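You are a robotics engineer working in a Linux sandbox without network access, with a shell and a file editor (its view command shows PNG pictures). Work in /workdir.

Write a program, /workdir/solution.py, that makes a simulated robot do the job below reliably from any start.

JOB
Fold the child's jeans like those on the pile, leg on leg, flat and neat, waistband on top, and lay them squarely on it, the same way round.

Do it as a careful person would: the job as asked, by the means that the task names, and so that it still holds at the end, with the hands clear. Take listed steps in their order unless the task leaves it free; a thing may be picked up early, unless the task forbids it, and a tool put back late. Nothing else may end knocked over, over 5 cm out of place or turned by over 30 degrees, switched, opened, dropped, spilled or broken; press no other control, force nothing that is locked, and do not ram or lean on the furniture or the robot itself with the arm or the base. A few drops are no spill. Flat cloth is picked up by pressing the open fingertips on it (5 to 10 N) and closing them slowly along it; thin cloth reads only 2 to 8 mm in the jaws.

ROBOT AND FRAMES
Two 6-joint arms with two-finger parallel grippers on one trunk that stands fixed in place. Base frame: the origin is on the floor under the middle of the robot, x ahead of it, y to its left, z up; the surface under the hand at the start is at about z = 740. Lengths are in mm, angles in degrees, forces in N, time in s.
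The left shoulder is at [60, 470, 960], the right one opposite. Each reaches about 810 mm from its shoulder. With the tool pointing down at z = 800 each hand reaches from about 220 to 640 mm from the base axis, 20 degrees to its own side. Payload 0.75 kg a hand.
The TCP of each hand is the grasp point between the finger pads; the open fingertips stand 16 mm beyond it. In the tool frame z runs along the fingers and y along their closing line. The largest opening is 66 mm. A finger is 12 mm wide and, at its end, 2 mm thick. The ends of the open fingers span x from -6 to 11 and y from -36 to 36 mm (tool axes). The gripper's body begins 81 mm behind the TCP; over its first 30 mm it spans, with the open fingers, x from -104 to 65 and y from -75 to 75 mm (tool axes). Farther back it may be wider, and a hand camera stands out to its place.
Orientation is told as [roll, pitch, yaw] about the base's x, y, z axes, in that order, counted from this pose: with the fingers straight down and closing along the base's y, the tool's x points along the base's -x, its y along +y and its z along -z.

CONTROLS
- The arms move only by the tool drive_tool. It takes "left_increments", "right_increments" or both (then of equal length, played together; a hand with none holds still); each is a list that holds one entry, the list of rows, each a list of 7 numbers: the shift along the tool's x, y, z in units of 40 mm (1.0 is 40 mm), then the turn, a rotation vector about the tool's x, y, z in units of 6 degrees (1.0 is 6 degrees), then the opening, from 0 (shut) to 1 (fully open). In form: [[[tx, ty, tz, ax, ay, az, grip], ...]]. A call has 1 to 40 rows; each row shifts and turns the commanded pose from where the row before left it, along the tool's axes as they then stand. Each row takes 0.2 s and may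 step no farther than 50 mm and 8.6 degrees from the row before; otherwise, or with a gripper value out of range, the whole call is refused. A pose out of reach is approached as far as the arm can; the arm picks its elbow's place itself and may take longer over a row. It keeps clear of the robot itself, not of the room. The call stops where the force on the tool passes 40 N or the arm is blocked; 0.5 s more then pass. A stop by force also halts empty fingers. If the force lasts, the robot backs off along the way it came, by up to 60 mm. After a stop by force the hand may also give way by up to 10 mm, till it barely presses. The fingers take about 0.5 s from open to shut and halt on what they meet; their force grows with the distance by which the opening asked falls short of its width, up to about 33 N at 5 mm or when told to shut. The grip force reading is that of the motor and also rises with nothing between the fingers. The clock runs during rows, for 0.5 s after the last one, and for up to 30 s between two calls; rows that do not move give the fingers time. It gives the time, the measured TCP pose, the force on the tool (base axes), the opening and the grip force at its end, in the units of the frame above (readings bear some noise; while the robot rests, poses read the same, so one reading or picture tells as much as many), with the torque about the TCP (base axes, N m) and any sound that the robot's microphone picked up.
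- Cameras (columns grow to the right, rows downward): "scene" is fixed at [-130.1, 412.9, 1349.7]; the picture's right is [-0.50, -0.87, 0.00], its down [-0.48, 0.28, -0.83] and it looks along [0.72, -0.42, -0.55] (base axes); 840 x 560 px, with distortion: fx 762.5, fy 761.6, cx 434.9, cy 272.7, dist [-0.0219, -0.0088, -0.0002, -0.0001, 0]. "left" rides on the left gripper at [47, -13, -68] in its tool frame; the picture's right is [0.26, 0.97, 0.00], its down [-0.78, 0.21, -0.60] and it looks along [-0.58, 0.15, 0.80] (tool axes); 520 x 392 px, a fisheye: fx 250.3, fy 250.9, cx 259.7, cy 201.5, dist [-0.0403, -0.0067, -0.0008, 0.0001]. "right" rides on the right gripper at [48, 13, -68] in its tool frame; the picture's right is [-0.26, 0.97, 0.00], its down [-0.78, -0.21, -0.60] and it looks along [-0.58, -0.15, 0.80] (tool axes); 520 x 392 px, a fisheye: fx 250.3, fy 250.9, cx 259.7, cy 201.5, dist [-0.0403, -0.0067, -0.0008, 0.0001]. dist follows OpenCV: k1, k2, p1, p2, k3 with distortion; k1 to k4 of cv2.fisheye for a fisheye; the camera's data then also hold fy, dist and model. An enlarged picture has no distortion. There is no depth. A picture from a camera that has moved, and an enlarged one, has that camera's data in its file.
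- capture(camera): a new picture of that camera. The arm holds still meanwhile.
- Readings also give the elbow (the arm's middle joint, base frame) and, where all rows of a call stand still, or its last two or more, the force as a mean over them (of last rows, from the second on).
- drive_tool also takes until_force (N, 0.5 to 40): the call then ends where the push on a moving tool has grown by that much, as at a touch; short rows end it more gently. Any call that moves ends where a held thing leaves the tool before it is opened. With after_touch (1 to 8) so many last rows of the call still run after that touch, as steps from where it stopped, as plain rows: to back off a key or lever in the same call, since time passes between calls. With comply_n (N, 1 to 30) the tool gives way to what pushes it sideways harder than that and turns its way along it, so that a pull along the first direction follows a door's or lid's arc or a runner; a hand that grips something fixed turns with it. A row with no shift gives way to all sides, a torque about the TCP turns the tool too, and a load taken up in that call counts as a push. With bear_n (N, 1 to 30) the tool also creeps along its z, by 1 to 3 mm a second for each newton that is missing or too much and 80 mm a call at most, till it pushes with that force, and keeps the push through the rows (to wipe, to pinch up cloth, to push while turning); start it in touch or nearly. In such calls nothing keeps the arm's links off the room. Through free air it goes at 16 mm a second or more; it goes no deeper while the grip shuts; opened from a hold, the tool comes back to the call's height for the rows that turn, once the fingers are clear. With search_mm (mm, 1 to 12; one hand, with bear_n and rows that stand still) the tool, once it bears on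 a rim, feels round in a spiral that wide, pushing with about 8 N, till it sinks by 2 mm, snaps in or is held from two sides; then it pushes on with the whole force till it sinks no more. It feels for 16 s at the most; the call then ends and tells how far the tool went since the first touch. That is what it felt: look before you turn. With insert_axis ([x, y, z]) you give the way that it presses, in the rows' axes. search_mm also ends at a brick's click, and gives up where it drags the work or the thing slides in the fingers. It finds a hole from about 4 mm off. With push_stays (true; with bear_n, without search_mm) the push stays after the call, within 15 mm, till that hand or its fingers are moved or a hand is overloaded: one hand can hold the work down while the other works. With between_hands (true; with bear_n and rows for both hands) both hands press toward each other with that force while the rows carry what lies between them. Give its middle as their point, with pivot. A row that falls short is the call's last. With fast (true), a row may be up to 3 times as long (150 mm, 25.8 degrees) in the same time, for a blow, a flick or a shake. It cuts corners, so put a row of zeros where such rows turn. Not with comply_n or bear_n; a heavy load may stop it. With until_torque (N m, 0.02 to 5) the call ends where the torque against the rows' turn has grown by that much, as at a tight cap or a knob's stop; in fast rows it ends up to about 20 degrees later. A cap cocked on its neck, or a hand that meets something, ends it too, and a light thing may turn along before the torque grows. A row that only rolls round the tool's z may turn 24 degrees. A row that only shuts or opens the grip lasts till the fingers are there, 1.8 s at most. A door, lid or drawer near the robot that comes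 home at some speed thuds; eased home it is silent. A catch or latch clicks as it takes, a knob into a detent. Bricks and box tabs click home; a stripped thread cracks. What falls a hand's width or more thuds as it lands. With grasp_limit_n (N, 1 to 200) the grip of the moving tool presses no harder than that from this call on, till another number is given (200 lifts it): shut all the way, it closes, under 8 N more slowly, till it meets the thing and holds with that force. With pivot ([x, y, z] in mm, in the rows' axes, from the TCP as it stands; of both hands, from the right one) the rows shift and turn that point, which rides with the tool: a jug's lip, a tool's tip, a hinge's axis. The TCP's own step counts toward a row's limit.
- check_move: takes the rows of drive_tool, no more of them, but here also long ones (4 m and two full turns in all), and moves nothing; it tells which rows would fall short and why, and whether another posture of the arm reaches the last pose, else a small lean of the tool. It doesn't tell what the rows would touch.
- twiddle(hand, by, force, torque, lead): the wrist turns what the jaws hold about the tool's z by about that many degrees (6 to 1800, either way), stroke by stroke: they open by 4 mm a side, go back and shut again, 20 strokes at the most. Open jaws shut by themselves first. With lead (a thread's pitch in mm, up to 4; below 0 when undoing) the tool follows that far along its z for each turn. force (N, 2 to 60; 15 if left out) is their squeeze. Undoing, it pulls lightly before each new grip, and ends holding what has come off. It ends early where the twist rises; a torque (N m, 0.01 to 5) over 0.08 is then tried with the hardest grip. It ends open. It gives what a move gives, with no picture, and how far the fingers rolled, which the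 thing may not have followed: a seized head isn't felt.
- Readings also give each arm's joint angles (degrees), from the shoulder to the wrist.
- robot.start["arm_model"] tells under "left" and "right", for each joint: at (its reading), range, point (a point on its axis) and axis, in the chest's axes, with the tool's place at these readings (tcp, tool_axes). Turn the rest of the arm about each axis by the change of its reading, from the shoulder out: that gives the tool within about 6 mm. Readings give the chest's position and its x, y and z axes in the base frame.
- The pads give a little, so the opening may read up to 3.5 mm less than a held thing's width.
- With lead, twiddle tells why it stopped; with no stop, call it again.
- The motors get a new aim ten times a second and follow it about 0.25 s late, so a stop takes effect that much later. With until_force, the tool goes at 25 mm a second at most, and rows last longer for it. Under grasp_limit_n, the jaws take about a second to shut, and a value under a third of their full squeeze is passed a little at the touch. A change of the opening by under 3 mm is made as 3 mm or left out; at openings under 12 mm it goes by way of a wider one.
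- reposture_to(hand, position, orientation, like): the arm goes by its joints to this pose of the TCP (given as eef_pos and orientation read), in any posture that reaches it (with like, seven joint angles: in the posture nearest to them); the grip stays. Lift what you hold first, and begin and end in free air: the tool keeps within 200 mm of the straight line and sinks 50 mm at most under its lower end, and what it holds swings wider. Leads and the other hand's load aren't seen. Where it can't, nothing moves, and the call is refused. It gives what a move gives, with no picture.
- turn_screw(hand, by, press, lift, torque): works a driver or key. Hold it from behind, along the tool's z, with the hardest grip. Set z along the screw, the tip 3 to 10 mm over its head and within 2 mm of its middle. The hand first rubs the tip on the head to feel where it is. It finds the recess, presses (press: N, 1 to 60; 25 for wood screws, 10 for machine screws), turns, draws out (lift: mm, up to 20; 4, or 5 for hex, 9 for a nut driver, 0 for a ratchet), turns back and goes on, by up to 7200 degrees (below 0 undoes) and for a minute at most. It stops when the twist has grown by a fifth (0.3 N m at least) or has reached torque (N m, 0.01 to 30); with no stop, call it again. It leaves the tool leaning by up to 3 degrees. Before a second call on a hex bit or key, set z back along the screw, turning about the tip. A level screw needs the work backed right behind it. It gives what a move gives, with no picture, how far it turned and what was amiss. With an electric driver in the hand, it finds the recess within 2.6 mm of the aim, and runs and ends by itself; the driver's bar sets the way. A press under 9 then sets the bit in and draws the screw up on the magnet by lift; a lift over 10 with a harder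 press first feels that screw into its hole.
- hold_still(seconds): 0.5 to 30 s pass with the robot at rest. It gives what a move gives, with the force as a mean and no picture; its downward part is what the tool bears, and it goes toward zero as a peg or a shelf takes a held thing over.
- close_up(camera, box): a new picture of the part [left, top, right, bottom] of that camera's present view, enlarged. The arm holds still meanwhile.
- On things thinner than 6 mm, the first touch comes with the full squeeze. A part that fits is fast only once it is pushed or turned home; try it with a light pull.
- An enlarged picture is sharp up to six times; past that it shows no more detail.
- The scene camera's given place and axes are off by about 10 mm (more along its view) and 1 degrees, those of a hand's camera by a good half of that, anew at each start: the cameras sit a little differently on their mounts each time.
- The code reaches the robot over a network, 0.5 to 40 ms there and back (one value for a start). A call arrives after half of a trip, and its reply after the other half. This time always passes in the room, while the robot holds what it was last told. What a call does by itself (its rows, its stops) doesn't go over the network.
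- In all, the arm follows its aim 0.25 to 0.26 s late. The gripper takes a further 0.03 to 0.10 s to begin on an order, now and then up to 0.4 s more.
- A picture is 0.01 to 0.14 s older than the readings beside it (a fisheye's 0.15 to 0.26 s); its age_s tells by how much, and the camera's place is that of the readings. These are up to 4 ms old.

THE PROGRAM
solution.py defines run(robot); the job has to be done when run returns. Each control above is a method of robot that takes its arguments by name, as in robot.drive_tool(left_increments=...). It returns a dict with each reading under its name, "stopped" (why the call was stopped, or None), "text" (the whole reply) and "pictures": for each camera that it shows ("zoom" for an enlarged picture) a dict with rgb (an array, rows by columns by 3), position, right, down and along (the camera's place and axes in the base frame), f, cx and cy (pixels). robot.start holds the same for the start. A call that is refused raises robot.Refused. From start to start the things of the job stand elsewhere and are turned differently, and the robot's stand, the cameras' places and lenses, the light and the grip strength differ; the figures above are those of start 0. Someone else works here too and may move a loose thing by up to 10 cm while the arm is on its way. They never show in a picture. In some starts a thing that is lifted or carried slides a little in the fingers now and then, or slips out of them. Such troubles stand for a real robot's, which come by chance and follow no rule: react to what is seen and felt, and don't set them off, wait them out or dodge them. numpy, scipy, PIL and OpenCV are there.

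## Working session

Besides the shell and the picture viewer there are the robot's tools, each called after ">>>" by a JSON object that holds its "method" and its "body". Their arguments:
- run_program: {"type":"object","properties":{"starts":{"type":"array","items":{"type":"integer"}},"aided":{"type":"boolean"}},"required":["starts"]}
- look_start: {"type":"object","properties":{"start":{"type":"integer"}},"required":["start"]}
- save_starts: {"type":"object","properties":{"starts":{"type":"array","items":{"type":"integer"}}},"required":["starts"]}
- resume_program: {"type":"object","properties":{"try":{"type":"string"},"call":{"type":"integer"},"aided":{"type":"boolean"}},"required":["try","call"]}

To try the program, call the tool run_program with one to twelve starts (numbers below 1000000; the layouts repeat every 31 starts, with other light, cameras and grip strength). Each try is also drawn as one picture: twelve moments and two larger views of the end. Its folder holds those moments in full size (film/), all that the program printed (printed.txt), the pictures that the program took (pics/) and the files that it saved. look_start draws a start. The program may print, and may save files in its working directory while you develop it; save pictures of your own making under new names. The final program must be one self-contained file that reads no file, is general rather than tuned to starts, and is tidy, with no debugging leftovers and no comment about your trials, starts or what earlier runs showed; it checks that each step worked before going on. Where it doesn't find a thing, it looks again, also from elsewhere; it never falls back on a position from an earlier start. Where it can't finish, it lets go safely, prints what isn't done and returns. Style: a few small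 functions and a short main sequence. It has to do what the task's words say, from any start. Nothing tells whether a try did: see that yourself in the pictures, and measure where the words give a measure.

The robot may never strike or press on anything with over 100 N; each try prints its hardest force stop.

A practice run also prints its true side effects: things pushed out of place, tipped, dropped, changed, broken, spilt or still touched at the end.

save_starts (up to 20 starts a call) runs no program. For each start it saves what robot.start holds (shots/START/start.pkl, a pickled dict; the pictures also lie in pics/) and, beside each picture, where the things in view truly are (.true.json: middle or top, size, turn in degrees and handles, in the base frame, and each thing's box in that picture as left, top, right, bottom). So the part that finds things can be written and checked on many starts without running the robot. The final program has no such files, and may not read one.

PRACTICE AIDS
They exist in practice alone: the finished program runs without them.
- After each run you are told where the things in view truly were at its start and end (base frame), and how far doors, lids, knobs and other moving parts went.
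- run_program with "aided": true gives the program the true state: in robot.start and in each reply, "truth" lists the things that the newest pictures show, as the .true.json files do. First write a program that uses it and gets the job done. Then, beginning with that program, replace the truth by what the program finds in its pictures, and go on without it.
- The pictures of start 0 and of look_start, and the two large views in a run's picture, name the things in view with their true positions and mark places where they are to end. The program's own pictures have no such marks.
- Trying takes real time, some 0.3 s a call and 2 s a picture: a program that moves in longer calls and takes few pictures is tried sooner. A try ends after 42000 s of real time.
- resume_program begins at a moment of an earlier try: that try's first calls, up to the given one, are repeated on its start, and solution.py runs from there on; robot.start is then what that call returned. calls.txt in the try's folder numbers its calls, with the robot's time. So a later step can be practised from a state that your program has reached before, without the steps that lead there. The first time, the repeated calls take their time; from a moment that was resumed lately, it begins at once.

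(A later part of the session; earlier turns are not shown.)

View /workdir/view/b.png

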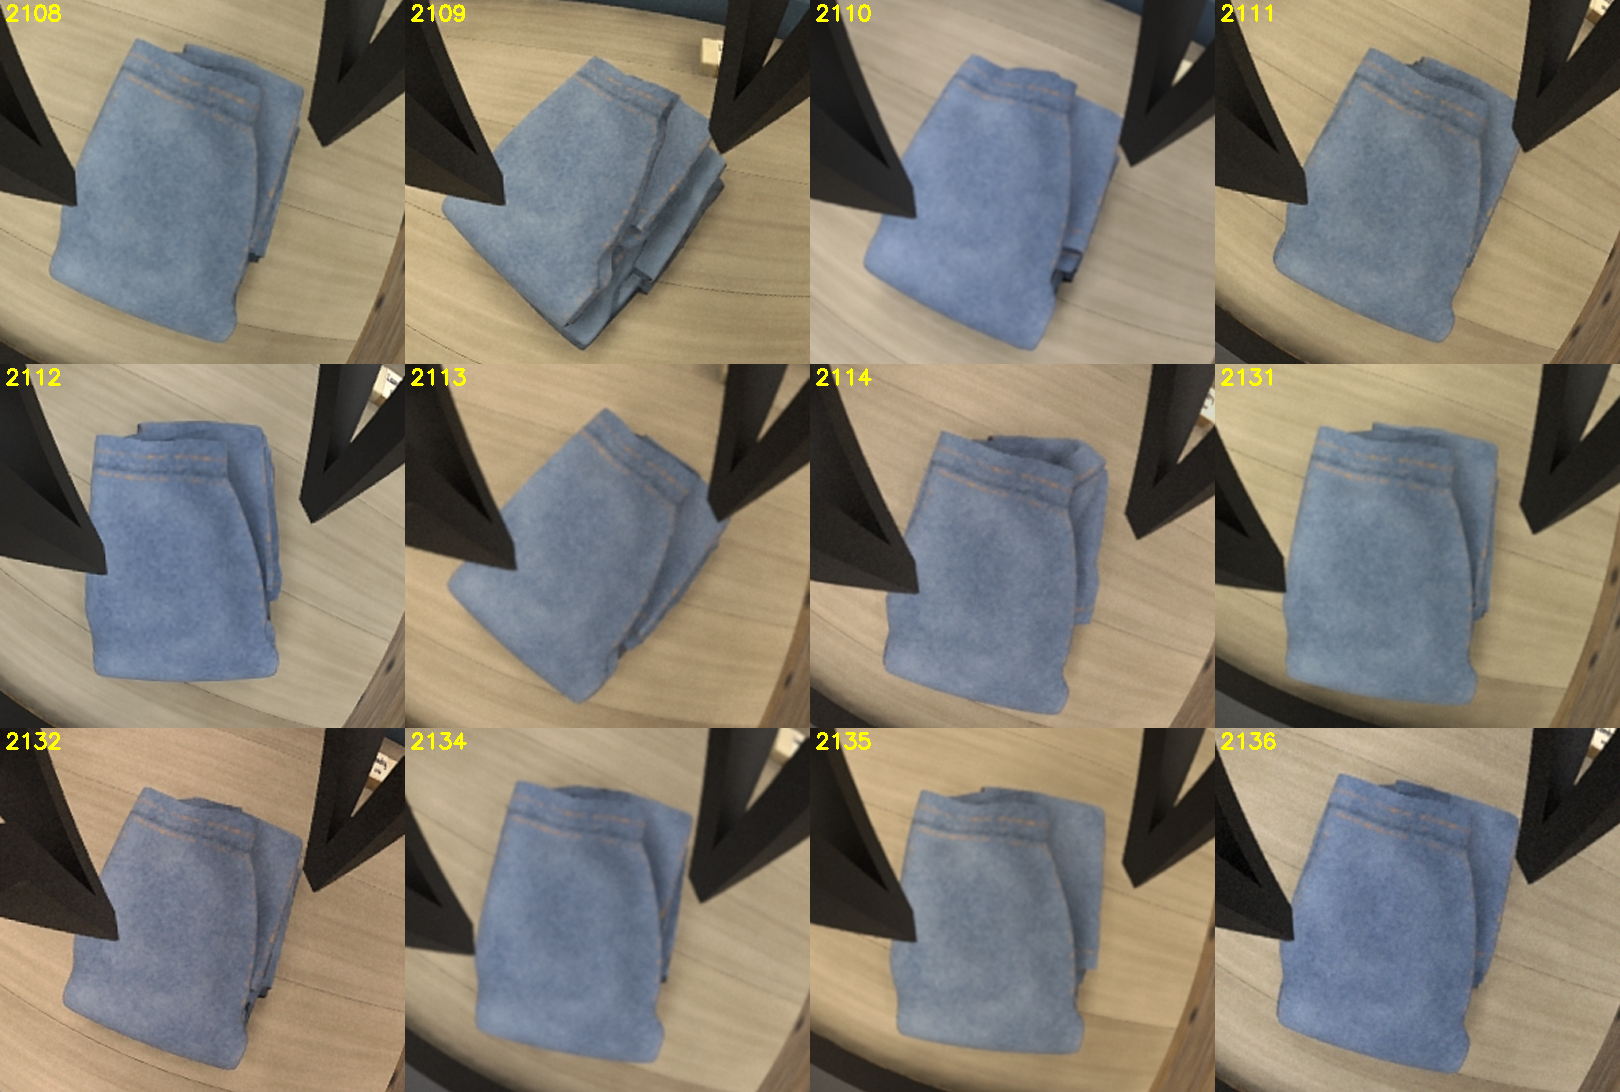

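View /workdir/view/a.png

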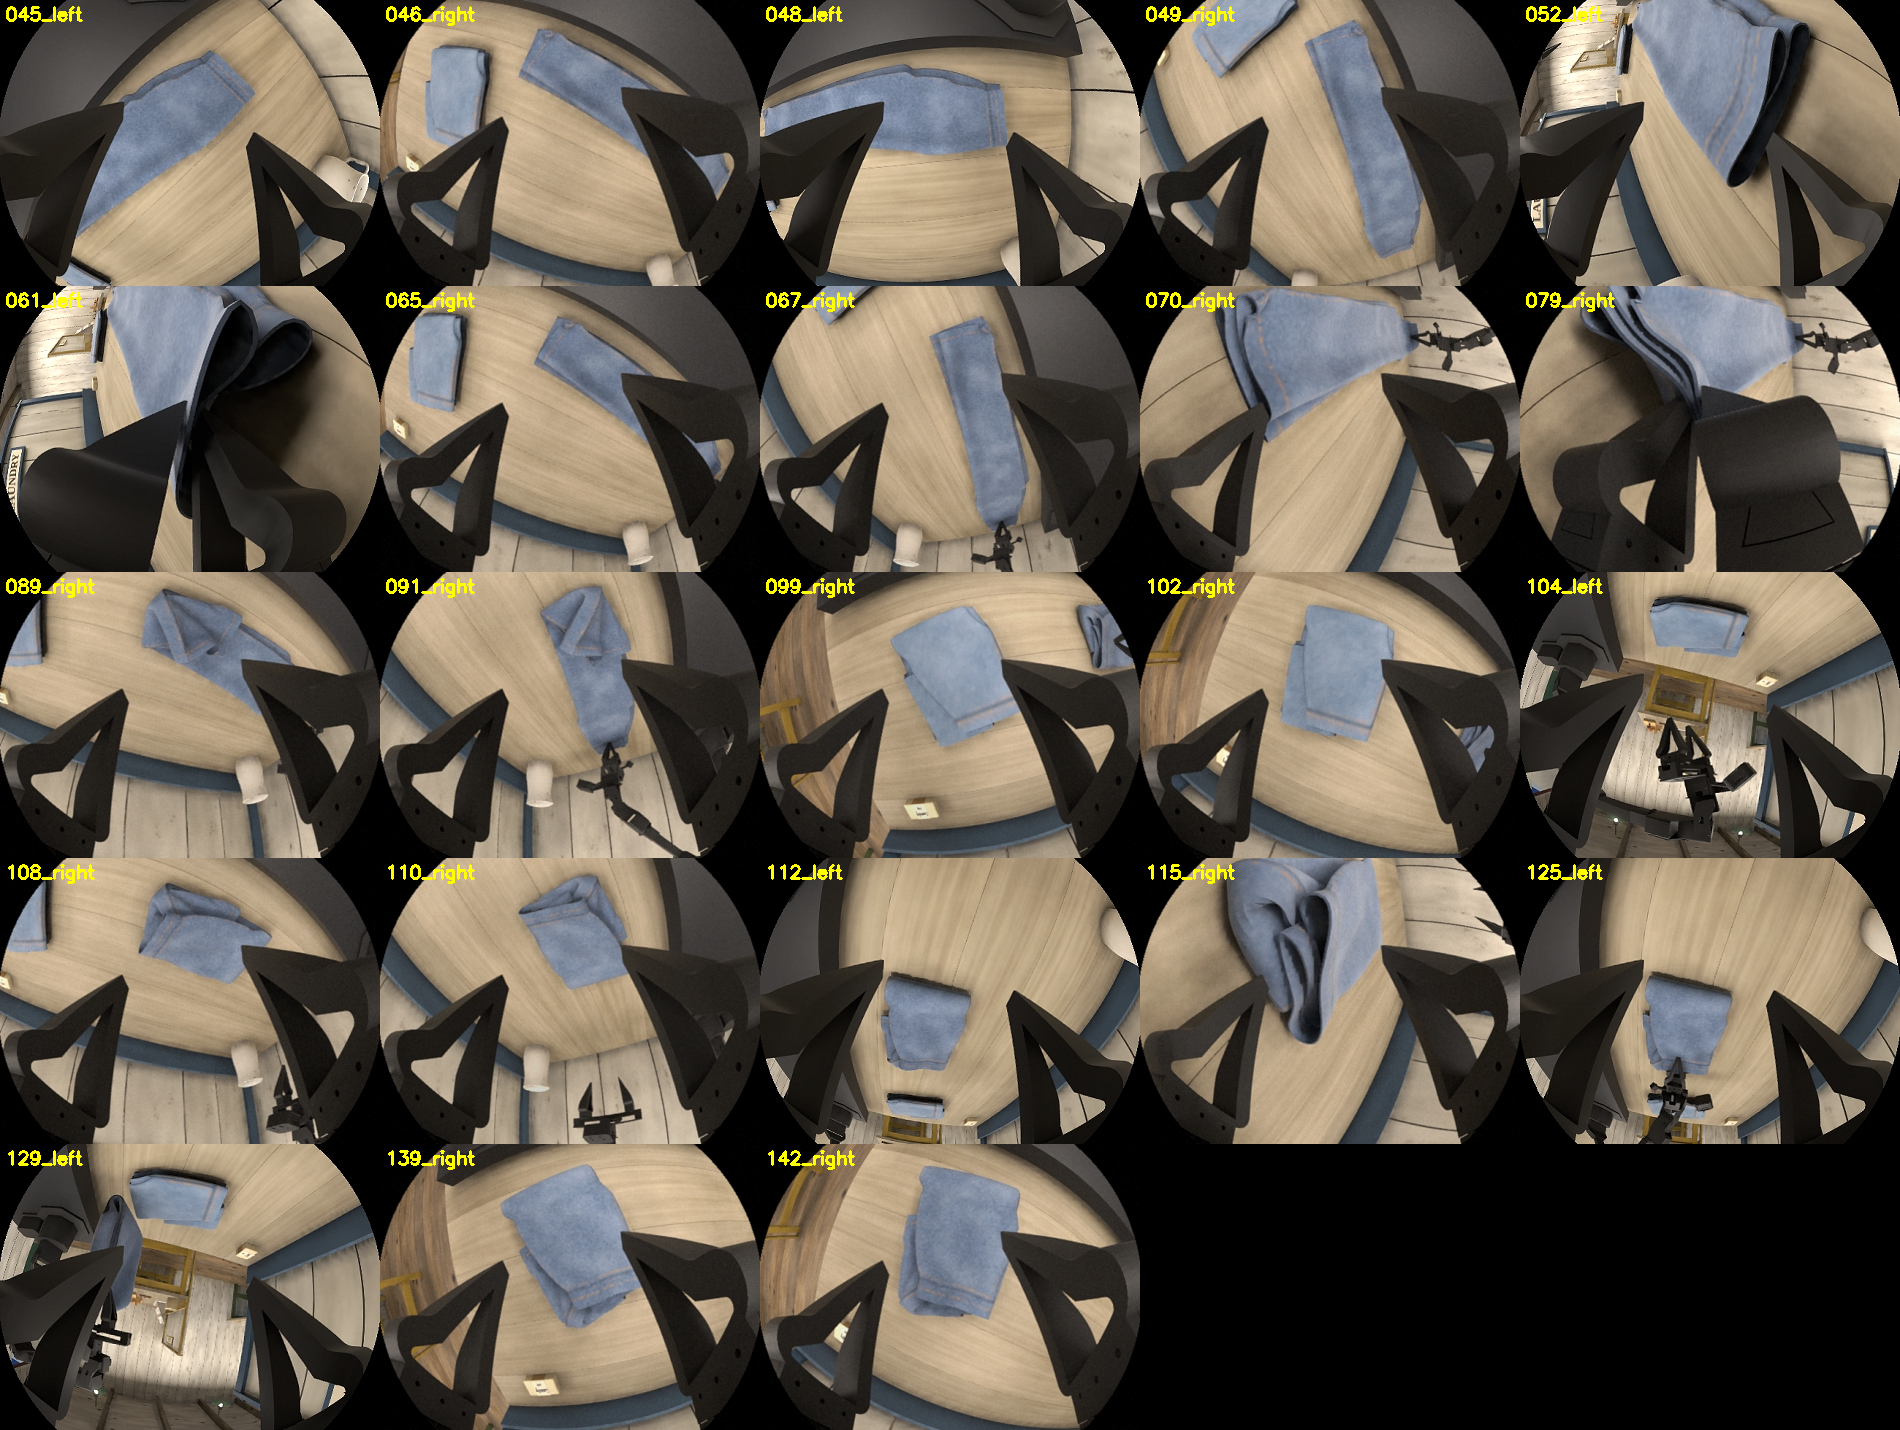

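View /workdir/runs/051_start2114/film.png

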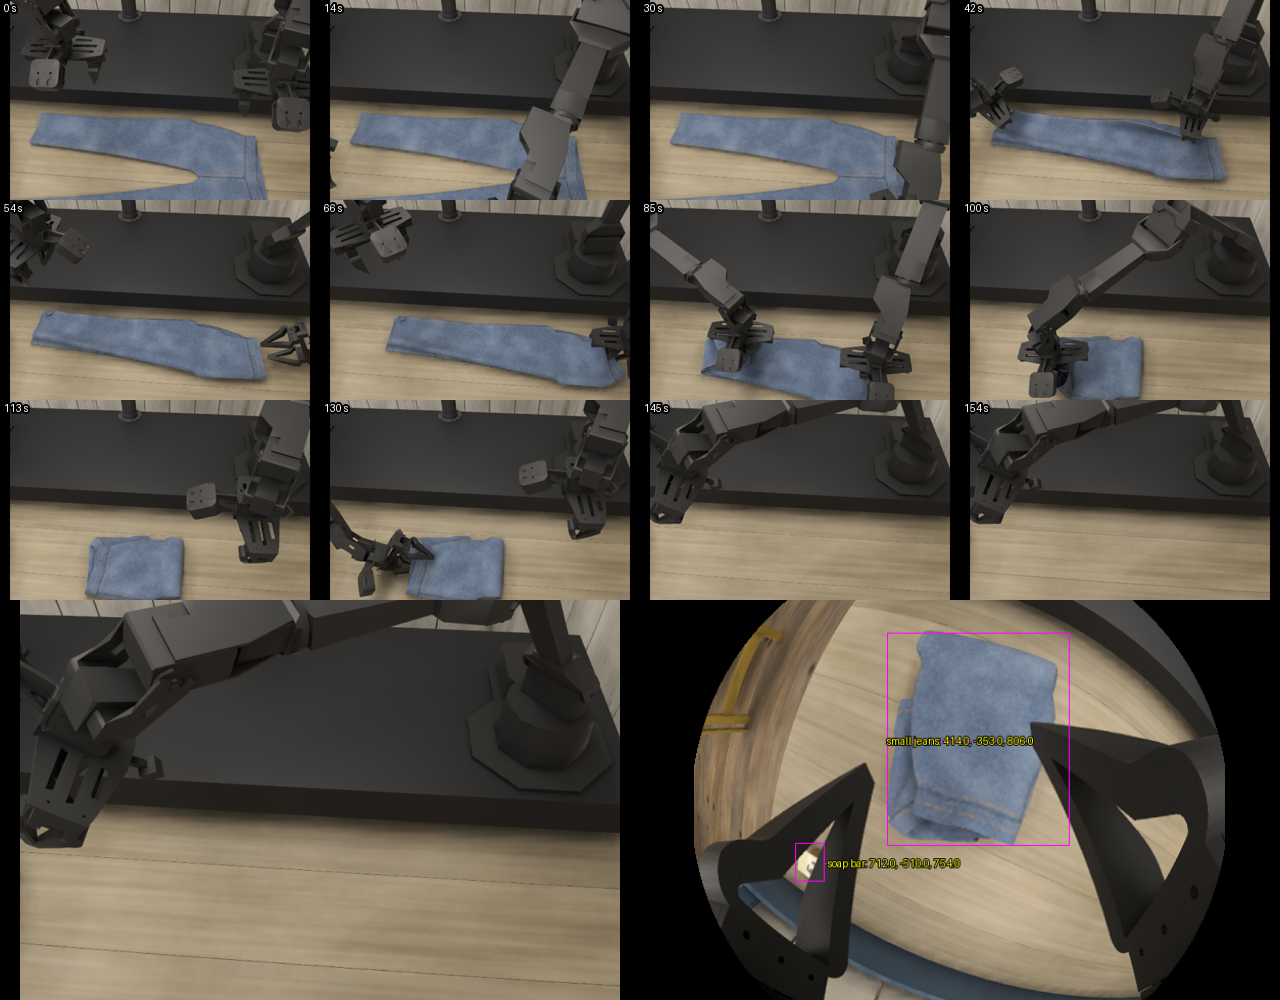

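```bash
cd /workdir; cmp solution.py dev/solution_050.py && echo same; wc -l solution.py; ls runs | tail -30
```

```text
same
1005 solution.py
049_start224
049_start3031
049_start317
049_start55
049_start57
049_start86
050_start2084
050_start2085
050_start2086
050_start2087
050_start2088
050_start2089
050_start2090
050_start2091
050_start2092
050_start2093
050_start2094
050_start2095
051_start2108
051_start2109
051_start2110
051_start2111
051_start2112
051_start2113
051_start2114
051_start2131
051_start2132
051_start2134
051_start2135
051_start2136
```

```bash
cd /workdir; sed -n 1,520p solution.py
```

```text
"""Fold a pair of child's jeans leg on leg and in thirds, and lay them squarely on the pile.

The hands' cameras first look over the table, which also shows how far the arms are off their readings.
The far leg is turned onto the near one, the hems are folded over the knees and the waist over both.
The packet is then lifted by its waistband end and laid down along the pile.
Lengths are in mm, angles in degrees, forces in N.
"""
import copy
from contextlib import suppress

import cv2
import numpy as np
from scipy import ndimage
from scipy.linalg import block_diag
from scipy.spatial.transform import Rotation
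from scipy.stats import siegelslopes

HANDS = ("left", "right")
TABLE = 740.0
UP = np.array([0.0, 0.0, 1.0])
FINGERS_DOWN = np.diag([-1.0, 1.0, -1.0])
TIP = np.array([3.0, 0.0, 16.0])  # between the fingertips, in the tool frame
TIP_CORNERS = np.array([[8.0, -33.0, 16.0], [8.0, 33.0, 16.0]])  # as a hand's camera sees them
WRIST_TO_TIP = 216.0
MOST_STRETCH = 580.0
HALF_OPENING = 33.0
# Spread of the unknown errors: six joint zeros, then the camera's turn and shift on its mount.
ERROR_SPREAD = np.r_[np.radians([1.5, 1.5, 1.5, 4, 2, 6, 0.7, 0.7, 0.7]), 5, 5, 5]
PICTURE_SPREAD = np.r_[np.radians([0.4, 0.4, 0.4]), 1.2, 1.2, 1.2]


class Trouble(Exception):
    """A step that could not be done."""


def check(condition, complaint):
    if not condition:
        raise Trouble(complaint)


# ---------------------------------------------------------------- geometry

def vec(*values):
    return np.array(values, float)


def turn(rotation_vector):
    return Rotation.from_rotvec(rotation_vector).as_matrix()


def turn_between(a, b):
    return Rotation.from_matrix(b @ a.T).as_rotvec()


def heading(direction):
    return np.degrees(np.arctan2(direction[1], direction[0]))


def bearing(degrees):
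    return vec(np.cos(np.radians(degrees)), np.sin(np.radians(degrees)), 0)


def tool(yaw, lean=0.0, toward=0.0):
    """The tool turned by yaw, its fingers swung out of the vertical by lean toward a heading."""
    return turn(np.radians(lean) * bearing(toward - 90)) @ turn(np.radians(yaw) * UP) @ FINGERS_DOWN


def yaw_of(axes):
    return heading(-axes[:, 0])


def joint_motions(model, angles, point):
    """How each joint turns and moves a point on the tool (6 x 6), and the tool's pose."""
    rotation, shift, columns = np.eye(3), np.zeros(3), []
    for axis, place, zero, angle in zip(model["axis"], model["point"], model["at"], angles):
        if any(axis):
            axis, place = rotation @ axis, rotation @ place + shift
            columns.append(np.r_[axis, np.cross(axis, point - model["chest"] - place)])
            step = turn(axis * np.radians(angle - zero))
            rotation, shift = step @ rotation, step @ (shift - place) + place
    pose = rotation @ model["tcp"] + shift + model["chest"], rotation @ np.transpose(model["tool_axes"])
    return np.transpose(columns), pose


# ---------------------------------------------------------------- arms

class Arms:
    """Both arms, moved and read by the true place of their fingertips."""

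    def __init__(self, robot):
        self.robot, self.reply = robot, robot.start
        chest = vec(*self.reply["chest position"])
        self.model = {h: dict(robot.start["arm_model"][h], chest=chest) for h in HANDS}
        self.errors = {h: np.zeros(12) for h in HANDS}
        self.proven = False  # whether a pinch has borne out these errors
        self.grip = {h: 1.0 for h in HANDS}
        self.woods = {h: [] for h in HANDS}
        self.home = {h: self.reading(h) for h in HANDS}
        self.command, self.goal = dict(self.home), {h: self.pose(h) for h in HANDS}

    def reading(self, hand):
        tilt = Rotation.from_euler("xyz", self.reply[hand + "_orientation"], degrees=True)
        return vec(*self.reply[hand + "_eef_pos"]), tilt.as_matrix() @ FINGERS_DOWN

    def angles(self, hand):
        return vec(*self.reply[hand + "_joint angles"])

    def width(self, hand):
        return self.reply[hand + "_width"]

    def press(self, hand):
        return self.reply[hand + "_wrist_force"][2]

    def pose(self, hand):
        tcp, axes = self.reading(hand)
        error = joint_motions(self.model[hand], self.angles(hand), tcp)[0] @ self.errors[hand][:6]
        axes = turn(error[:3]) @ axes
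        return tcp + error[3:] + axes @ TIP, axes

    def from_shoulder(self, hand, point):
        return point - self.model[hand]["point"][1] - self.model[hand]["chest"]

    def stretch(self, hand, tip, axes):
        """Distance from the shoulder to the wrist."""
        return np.linalg.norm(self.from_shoulder(hand, tip - WRIST_TO_TIP * axes[:, 2]))

    def reachable(self, hand, tip, axes):
        """The pose, with the wrist leaned off the robot's body or toward its shoulder as far as needed."""
        axes = turn(np.radians(np.clip(0.8 * (245 - tip[0]), 0, 30) * (tip[2] < TABLE + 120)) * bearing(90)) @ axes
        step = turn(np.radians(1) * bearing(heading(self.from_shoulder(hand, tip)) - 90))
        for _ in range(80):
            if self.stretch(hand, tip, axes) > MOST_STRETCH:
                axes = step @ axes
        return tip, axes

    def correct(self, errors):
        """Take newly measured errors of the arms into account."""
        before = {h: self.pose(h) for h in HANDS}
        self.errors = errors
        for hand, (was_at, was_held) in before.items():
            (at, held), (tip, axes) = self.pose(hand), self.goal[hand]
            self.goal[hand] = tip + at - was_at, held @ was_held.T @ axes

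    def commands_for(self, hand, poses):
        """The TCP commands that bring the fingertips truly to these successive poses."""
        angles, commands = self.angles(hand), []
        moving = [any(axis) for axis in self.model[hand]["axis"]]
        weights = vec(200, 200, 200, 1, 1, 1)
        for tip, axes in poses:
            tcp = tip - axes @ TIP
            for _ in range(3):
                motions, (at, held) = joint_motions(self.model[hand], angles, tcp)
                error = motions @ self.errors[hand][:6]
                miss = (np.r_[turn_between(held, axes), tcp - at] - error) * weights
                scaled = motions * weights[:, None]
                angles[moving] += np.degrees(np.linalg.solve(scaled.T @ scaled + 200 * np.eye(6), scaled.T @ miss))
            commands.append((tcp - error[3:], turn(-error[:3]) @ axes))
        return commands

    def follow(self, paths, grips=None, **options):
        """Drive each hand through its list of (tip, axes), one a row."""
        openings = {h: np.linspace(self.grip[h], (grips or {}).get(h, self.grip[h]), len(paths[h]) + 1) for h in paths}
        self.grip.update(grips or {})
        commands = {h: [self.command[h]] + self.commands_for(h, path) for h, path in paths.items()}
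        rows = {h: [] for h in paths}
        for i in range(len(next(iter(paths.values())))):
            steps = {h: (c[i + 1][0] - c[i][0], turn_between(c[i][1], c[i + 1][1])) for h, c in commands.items()}
            parts = int(max(max(np.linalg.norm(s) / 49, np.linalg.norm(t) / 0.148) for s, t in steps.values())) + 1
            for hand, (shift, spin) in steps.items():
                for part in range(parts):
                    axes = turn(spin * part / parts) @ commands[hand][i][1]
                    row = np.r_[shift @ axes / 40, np.degrees(spin) @ axes / 6] / parts
                    rows[hand].append([*map(float, row), float(openings[hand][i + 1])])
        for hand, path in paths.items():
            self.command[hand], self.goal[hand] = commands[hand][-1], path[-1]
        for first in range(0, len(next(iter(rows.values()))), 40):
            batch = {h + "_increments": [r[first:first + 40]] for h, r in rows.items()}
            self.reply = self.robot.drive_tool(**batch, **options)
            if self.reply["stopped"] or "out of reach" in self.reply["text"]:
                for hand in paths:
                    self.command[hand], self.goal[hand] = self.reading(hand), self.pose(hand)
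            check(not self.reply["stopped"], f"a move was stopped ({self.reply['stopped']})")

    def move(self, goals, step=45.0, grips=None, **options):
        """Go straight through each hand's (tip, axes), or list of them, at step mm a row."""
        ways = {h: [self.goal[h]] + (g if isinstance(g, list) else [g]) for h, g in goals.items()}
        paths = {h: [] for h in goals}
        for i in range(1, len(next(iter(ways.values())))):
            legs = {h: (w[i][0] - w[i - 1][0], turn_between(w[i - 1][1], w[i][1])) for h, w in ways.items()}
            count = int(max(max(np.linalg.norm(s) / step, np.linalg.norm(t) / 0.135) for s, t in legs.values())) + 1
            for hand, (shift, spin) in legs.items():
                tip, axes = ways[hand][i - 1]
                paths[hand] += [(tip + shift * k / count, turn(spin * k / count) @ axes) for k in range(1, count + 1)]
        self.follow(paths, grips, **options)

    def shift(self, shifts, **options):
        self.move({h: (self.goal[h][0] + s, self.goal[h][1]) for h, s in shifts.items()}, **options)

    def settle(self, goals):
        """Take out what the soft joints have left between the hands and their goals."""
        trims = {}
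        for hand, (tip, axes) in goals.items():
            at, held = self.pose(hand)
            trims[hand] = self.goal[hand][0] + tip - at, axes @ held.T @ self.goal[hand][1]
        self.move(trims)

    def go_home(self, hand):
        """Back to the starting posture, which also makes the commanded pose known again after a stop."""
        place, tilt, angles = (self.robot.start[hand + name] for name in ("_eef_pos", "_orientation", "_joint angles"))
        self.reply = self.robot.reposture_to(hand=hand, position=place, orientation=tilt, like=angles)
        self.command[hand], self.goal[hand] = self.home[hand], self.pose(hand)

    def set_grip(self, grips, **options):
        self.follow({h: [self.goal[h]] for h in grips}, grips, **options)

    def picture(self, hand):
        """A picture of a hand's camera, with how the arm's errors move that camera."""
        picture = self.robot.capture(camera=hand)["pictures"][hand]
        tcp, axes = self.reading(hand)
        joints = joint_motions(self.model[hand], self.angles(hand), picture["position"])[0]
        picture.update(hand=hand, tool=(tcp, axes), motions=np.hstack([joints, block_diag(axes, axes)]))
        picture["error"] = picture["motions"] @ self.errors[hand]
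        self.woods[hand].append(wood_colour(picture))
        picture["wood"] = np.median(self.woods[hand], axis=0)
        picture["layers"] = colour_layers(picture)
        return picture


# ---------------------------------------------------------------- cameras

def light_and_blueness(picture):
    smooth = cv2.GaussianBlur(picture["rgb"].astype(np.float32) + 4, (0, 0), 1)
    return smooth.mean(axis=2), np.log(smooth[..., 2] / smooth[..., 0])


def wood_colour(picture):
    """The brightness and blueness of the bare table in a picture."""
    table = project(picture, grid(range(280, 740, 10), range(-480, 520, 10), TABLE), picture["error"])
    light, blueness = (ndimage.map_coordinates(layer, table.T[::-1], order=0) for layer in light_and_blueness(picture))
    bright = np.percentile(light[light > 20], 80)
    return bright, np.percentile(blueness[light > bright / 2], 20)


def colour_layers(picture):
    """Per pixel: how much it is denim, its log brightness, and whether it is clear of the dark robot."""
    (light, blueness), (wood_light, wood_blueness) = light_and_blueness(picture), picture["wood"]
    denim = np.clip((blueness - wood_blueness - 0.12) / 0.3, 0, 1)
    clear = cv2.erode((light > 0.46 * wood_light).astype(np.uint8), np.ones((5, 5), np.uint8))
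    return np.dstack([denim, np.log(picture["rgb"].mean(axis=2) + 4), clear]).astype(np.float32)


def project(picture, points, error):
    """Pixels of points in a fisheye picture whose camera is off by error (turn, shift)."""
    axes = turn(error[:3]) @ np.transpose([picture["right"], picture["down"], picture["along"]])
    x, y, z = np.moveaxis((points - picture["position"] - error[3:]) @ axes, -1, 0)
    radius = np.hypot(x, y) + 1e-9
    angle = np.minimum(np.arctan2(radius, z), 1.3)
    scale = angle * np.polyval([*picture["dist"][::-1], 1], angle ** 2) / radius
    return np.stack([picture["cx"] + picture["f"] * x * scale, picture["cy"] + picture["fy"] * y * scale], -1)


def sample(picture, points):
    """The picture's layers at a grid of points, and the rays to them."""
    pixels = project(picture, points, picture["error"]).astype(np.float32)
    layers = cv2.remap(picture["layers"], pixels[..., 0], pixels[..., 1], cv2.INTER_LINEAR)
    return layers, points - picture["position"] - picture["error"][3:]


def grid(xs, ys, z):
    x, y = np.meshgrid(xs, ys, indexing="ij")
    return np.stack([x, y, np.full(x.shape, float(z))], -1)


def fingertip_pixels(pictures, expected):
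    """The corners of the two dark fingertips, which stay put while the scene changes."""
    light = np.percentile([p["rgb"].mean(axis=2) for p in pictures], 70, axis=0)
    found = []
    for (u, v), inward in zip(expected.astype(int) - 50, (0.6, -0.6)):
        window = light[v:v + 120, u:u + 100]
        dark = window < np.percentile(window, [2, 70]).mean()
        _, labels, stats, _ = cv2.connectedComponentsWithStats(dark.astype(np.uint8))
        rows, columns = np.nonzero(labels == 1 + np.argmax(stats[1:, cv2.CC_STAT_AREA]))
        corner = np.argmax(inward * columns - rows)
        found.append([u + columns[corner], v + rows[corner]])
    return np.array(found, float)


def errors_from_fingertips(pictures):
    """Mean and covariance of a hand's errors once its camera has seen the fingertips."""
    picture, (tcp, axes) = pictures[0], pictures[0]["tool"]
    corners, mount = tcp + TIP_CORNERS @ axes.T, picture["motions"] * (np.arange(12) >= 6)
    seen = fingertip_pixels(pictures, project(picture, corners, np.zeros(6))).ravel()
    mean, prior = np.zeros(12), np.diag(ERROR_SPREAD ** 2)
    for _ in range(3):
        pixels = [project(picture, corners, mount @ (mean + 1e-4 * d)).ravel() for d in np.eye(13, 12, -1)]
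        slope = np.transpose(pixels[1:] - pixels[0]) / 1e-4
        gain = prior @ slope.T @ np.linalg.inv(slope @ prior @ slope.T + 2.0 * np.eye(4))
        mean = gain @ (seen - pixels[0] + slope @ mean)
    return mean, prior - gain @ slope @ prior


def table_pattern(picture, points, spacing, blur):
    """Outline and grain of the table as one picture shows them: values, weights, slopes by camera error."""
    layers, rays = sample(picture, points)
    steep = -rays[..., 2] / np.linalg.norm(rays, axis=-1)
    seen = ((layers[..., 2] > 0.99) & (steep > 0.35)).astype(np.float32)

    def smooth(layer, size):
        total, weight = (cv2.GaussianBlur(part, (0, 0), size / spacing) for part in (layer * seen, seen))
        return total / (weight + 1e-3)

    grain = smooth(layers[..., 1], max(blur / 2, 2)) - smooth(layers[..., 1], 2 * blur + 4)
    values = np.dstack([smooth(layers[..., 0], blur), 6 * grain * (blur < 10)])
    weights = seen * np.clip(2 * cv2.GaussianBlur(seen, (0, 0), blur / spacing) - 1, 0, 1) ** 2 * steep ** 2
    gx, gy = np.gradient(values, spacing, axis=(0, 1))
    slope = np.stack([gx, gy, -(gx * rays[..., :1] + gy * rays[..., 1:2]) / rays[..., 2:]], -1)
    slopes = -np.concatenate([np.cross(rays[:, :, None], slope), slope], -1)
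    return values.ravel(), np.repeat(weights.ravel(), 2), slopes.reshape(-1, 6)


def align(pictures, covariance, blurs):
    """Shift the pictures' camera errors till they agree on the table; return how far each still differs."""
    start = np.concatenate([p["error"] for p in pictures])
    errors, stiffness = start.copy(), np.linalg.inv(covariance)
    for blur in blurs:
        spacing = min(8, max(3, blur * 0.7))
        points = grid(np.arange(200, 760, spacing), np.arange(-230, 560, spacing), TABLE + 5)
        values, weights, slopes = map(np.array, zip(*(table_pattern(p, points, spacing, blur) for p in pictures)))
        differences = values - np.average(values, 0, weights + 1e-9)
        shared = weights * (weights.sum(0) > weights + 0.05)
        misfit = np.sqrt((shared * differences ** 2).sum(1) / (shared.sum(1) + 1e-9))
        weights = weights / (1 + (differences / 0.15) ** 2) * 25 * (spacing / blur) ** 2 + 1e-9
        differences = values - np.average(values, 0, weights)
        weighted = slopes * weights[..., None]
        common = np.hstack(weighted) / np.sqrt(weights.sum(0))[:, None]
        normal = block_diag(*(weighted.transpose(0, 2, 1) @ slopes)) - common.T @ common
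        pull = np.einsum("npk,np->nk", weighted, differences).ravel()
        errors -= np.linalg.solve(normal + stiffness, pull + stiffness @ (errors - start))
        for picture, error in zip(pictures, errors.reshape(-1, 6)):
            picture["error"] = error.copy()
    return misfit


def calibrate(pictures):
    """Each hand's errors from pictures of the same table, and how far the pictures still differ."""
    priors = [errors_from_fingertips([p for p in pictures if p["hand"] == h]) for h in HANDS]
    mean, spread = np.concatenate([m for m, _ in priors]), block_diag(*(c for _, c in priors))
    motions = np.vstack([np.hstack([p["motions"] * (p["hand"] == h) for h in HANDS]) for p in pictures])
    covariance = motions @ spread @ motions.T + np.diag(np.tile(PICTURE_SPREAD ** 2, len(pictures)))
    for picture, error in zip(pictures, (motions @ mean).reshape(-1, 6)):
        picture["error"] = error
    misfit = align(pictures, covariance, [30] * 3 + [14] * 3 + [6] * 4 + [3] * 4)
    found = np.concatenate([p["error"] for p in pictures]) - motions @ mean
    mean = mean + spread @ motions.T @ np.linalg.solve(covariance, found)
    return dict(zip(HANDS, mean.reshape(2, 12))), misfit


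def top_view(pictures, points):
    """Denim share, log brightness and coverage at a grid of points, from the steepest clear views."""
    total, cover = 0, 1e-9
    for picture in pictures:
        layers, rays = sample(picture, points)
        weight = (layers[..., 2] > 0.99) * (rays[..., 2] / np.linalg.norm(rays, axis=-1)) ** 8
        total, cover = total + layers[..., :2] * weight[..., None], cover + weight
    return total[..., 0] / cover, total[..., 1] / cover, cover > 1e-3


# ---------------------------------------------------------------- finding the cloth

PILE_TOP = TABLE + 52
CELL = 2.5


def sides(u, v):
    """Slice by slice along u: where the slice is, and its least and greatest v."""
    slices = np.round((u - u.min()) / 5).astype(int)
    filled = np.unique(slices)
    return u.min() + 5 * filled, ndimage.minimum(v, slices, filled), ndimage.maximum(v, slices, filled)


def slant(u, v):
    """The angle of the line on which most of the points lie."""
    near = np.abs(v - np.polyval(siegelslopes(v, u), u)) < 5
    return np.degrees(np.arctan(np.polyfit(u[near], v[near], 1)[0]))


class Outline:
    """Cloth seen from above, with axes of its own: u along it from its first end, v leftward from its middle."""

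    def __init__(self, points, direction, guide=0.5, skip=0.0):
        """Square up to the right side (guide 0) or the middle line (0.5), leaving out a first share."""
        self.points = points = points * [1, 1, 0]
        for _ in range(3):
            u, right, left = sides(points @ bearing(direction), points @ bearing(direction + 90))
            first = int(skip * len(u))
            direction += slant(u[first:], (right + guide * (left - right))[first:])
        self.direction, self.along, self.across = direction, bearing(direction), bearing(direction + 90)
        _, right, left = sides(points @ self.along, points @ self.across)
        _, start, end = sides(points @ self.across, points @ self.along)
        (right, start), (left, end) = [[np.percentile(side, share) for side in pair]
                                       for pair, share in (((right, start), 20), ((left, end), 80))]
        self.origin = start * self.along + (right + left) / 2 * self.across
        self.length, self.width = end - start, left - right

    def at(self, u, v, z=0.0):
        return self.origin + u * self.along + v * self.across + (TABLE + z) * UP

    def middle(self):
        return self.at(self.length / 2, 0)

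    def place_of(self, point):
        return (point - self.origin) @ self.along, (point - self.origin) @ self.across

    def placed(self, origin, direction):
        """The same outline moved to another origin and direction."""
        moved = copy.copy(self)
        moved.origin, moved.direction = origin * [1, 1, 0], direction
        moved.along, moved.across = bearing(direction), bearing(direction + 90)
        moved.points = moved.origin + np.transpose(self.place_of(self.points)) @ [moved.along, moved.across]
        return moved

    def to_edge(self, point, outward):
        """How far the cloth goes on from a point toward a heading."""
        offsets = self.points - point
        return np.max(offsets[np.abs(offsets @ bearing(outward + 90)) < 3] @ bearing(outward), initial=0)

    def middle_at(self, u):
        """The middle of the cloth across, at u."""
        along, across = self.place_of(self.points)
        return np.mean(across[np.abs(along - u) < 8])


def denim_patches(pictures, z, least_width, without=None):
    """The points of each patch of denim at height z that is nowhere narrower than least_width."""
    points = grid(np.arange(160, 790, CELL), np.arange(-600, 600, CELL), z)
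    gaps = ndimage.label(top_view(pictures, points)[0] <= 0.5)[0]
    denim = (gaps == 0) | (np.bincount(gaps.ravel())[gaps] * CELL ** 2 < 12000)  # small gaps are shadows
    if without:
        u, v = without.place_of(points)
        denim &= (np.abs(u - without.length / 2) > without.length / 2 + 6) | (np.abs(v) > without.width / 2 + 6)
    radius = least_width / 2 / CELL
    cores, count = ndimage.label(ndimage.distance_transform_edt(denim) > radius)
    patches = [points[denim & (ndimage.distance_transform_edt(cores != n + 1) < 1.45 * radius)] for n in range(count)]
    return [patch for patch in patches if len(patch) * CELL ** 2 > 20000]


def waistband_mark(pictures, pile):
    """How much more the seams of a waistband show near the pile's last end than near its first."""
    u, v, z = np.split(grid(np.arange(8, pile.length - 8), np.linspace(-0.1, 0.3, 30) * pile.width, PILE_TOP), 3, -1)
    light = top_view(pictures, pile.at(u, v, z - TABLE))[1]
    lines = np.median(np.abs(ndimage.gaussian_filter(light, 1.5) - ndimage.gaussian_filter(light, (5, 1.5))), axis=1)
    return lines[-40:].max() / (lines[:40].max() + 1e-9)


def find_pile(pictures):
    """The pile's top, with u running away from the robot."""
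    patches = [patch for patch in denim_patches(pictures, PILE_TOP, 135) if len(patch) * CELL ** 2 < 70000]
    check(patches, "I see no pile")
    points = min(patches, key=lambda patch: patch[:, 1].mean())
    _, size, angle = cv2.minAreaRect(points[:, :2].astype(np.float32))
    return Outline(points, (angle + 90 * (size[0] < size[1]) + 90) % 180 - 90)


def find_wall(pictures):
    """The y of the dark gap between the table and the wall on its left."""
    ys = np.arange(600, 760, 2.0)
    _, light, covered = top_view(pictures, grid(np.arange(280, 560, 5), ys, TABLE))
    return ys[np.argmin(np.median(np.where(covered, light, np.inf), axis=0))]


def find_jeans(pictures, pile, direction):
    """The jeans on the table, however far they are folded, with u running about toward a heading."""
    def points_at(height):
        patches = denim_patches(pictures, TABLE + height, 20, without=pile)
        check(patches, "I don't see the jeans")
        return max(patches, key=len)

    rough = Outline(points_at(12), direction)
    if rough.width > 1.5 * pile.width:
        return Outline(points_at(6), rough.direction)
    if rough.length > 1.5 * pile.length:
        return Outline(rough.points, rough.direction, guide=0, skip=0.4)
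    return Outline(points_at(22), rough.direction)


def legs_apart(jeans):
    """Whether the outline is whole at its first end and split in two toward its last."""
    u, v = jeans.place_of(jeans.points)
    return jeans.width > 280 and np.mean(u[np.abs(v) < 15]) < 0.3 * jeans.length


def size_gap(a, b):
    return max(abs(a.length - b.length), abs(a.width - b.width))


def bare_share(picture, cloth):
    """How much of the cloth's outline near the camera shows the table instead."""
    layers, rays = sample(picture, cloth.points[None, ::4] + (TABLE + 6) * UP)
    near = (layers[..., 2] > 0.99) & (np.linalg.norm(rays[..., :2], axis=-1) < 220)
    return np.sum(near & (layers[..., 0] < 0.5)) / (np.sum(near) + 1)


# ---------------------------------------------------------------- looking

# Fingertip place, yaw and lean of the views from which the cameras are checked against each other.
SURVEY = {"left": [(400, 330, 1020, 0, -25), (380, 200, 1020, 0, -30), (340, 300, 900, -50, 0),
                   (500, 400, 900, -90, 0), (540, 250, 870, 60, 0), (520, 330, 850, 0, 15)],
          "right": [(400, -385, 1030, 0, -25), (320, -120, 975, 0, -15), (330, -150, 900, 50, 0),
                    (480, -230, 900, 90, 0), (470, -120, 900, -60, 0), (540, -150, 870, 0, 20)]}
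WATCHING = vec(400, -70, 1050), tool(-85, 42, -85)  # from here the left hand sees the pile


def look_from(arms, poses):
    arms.move({h: [pose, pose] for h, pose in poses.items()})
    return [arms.picture(h) for h in poses]


def look_at(arms, spots):
    """Two pictures by each hand from as steeply above its spot as it can reach."""
    pictures = []
```

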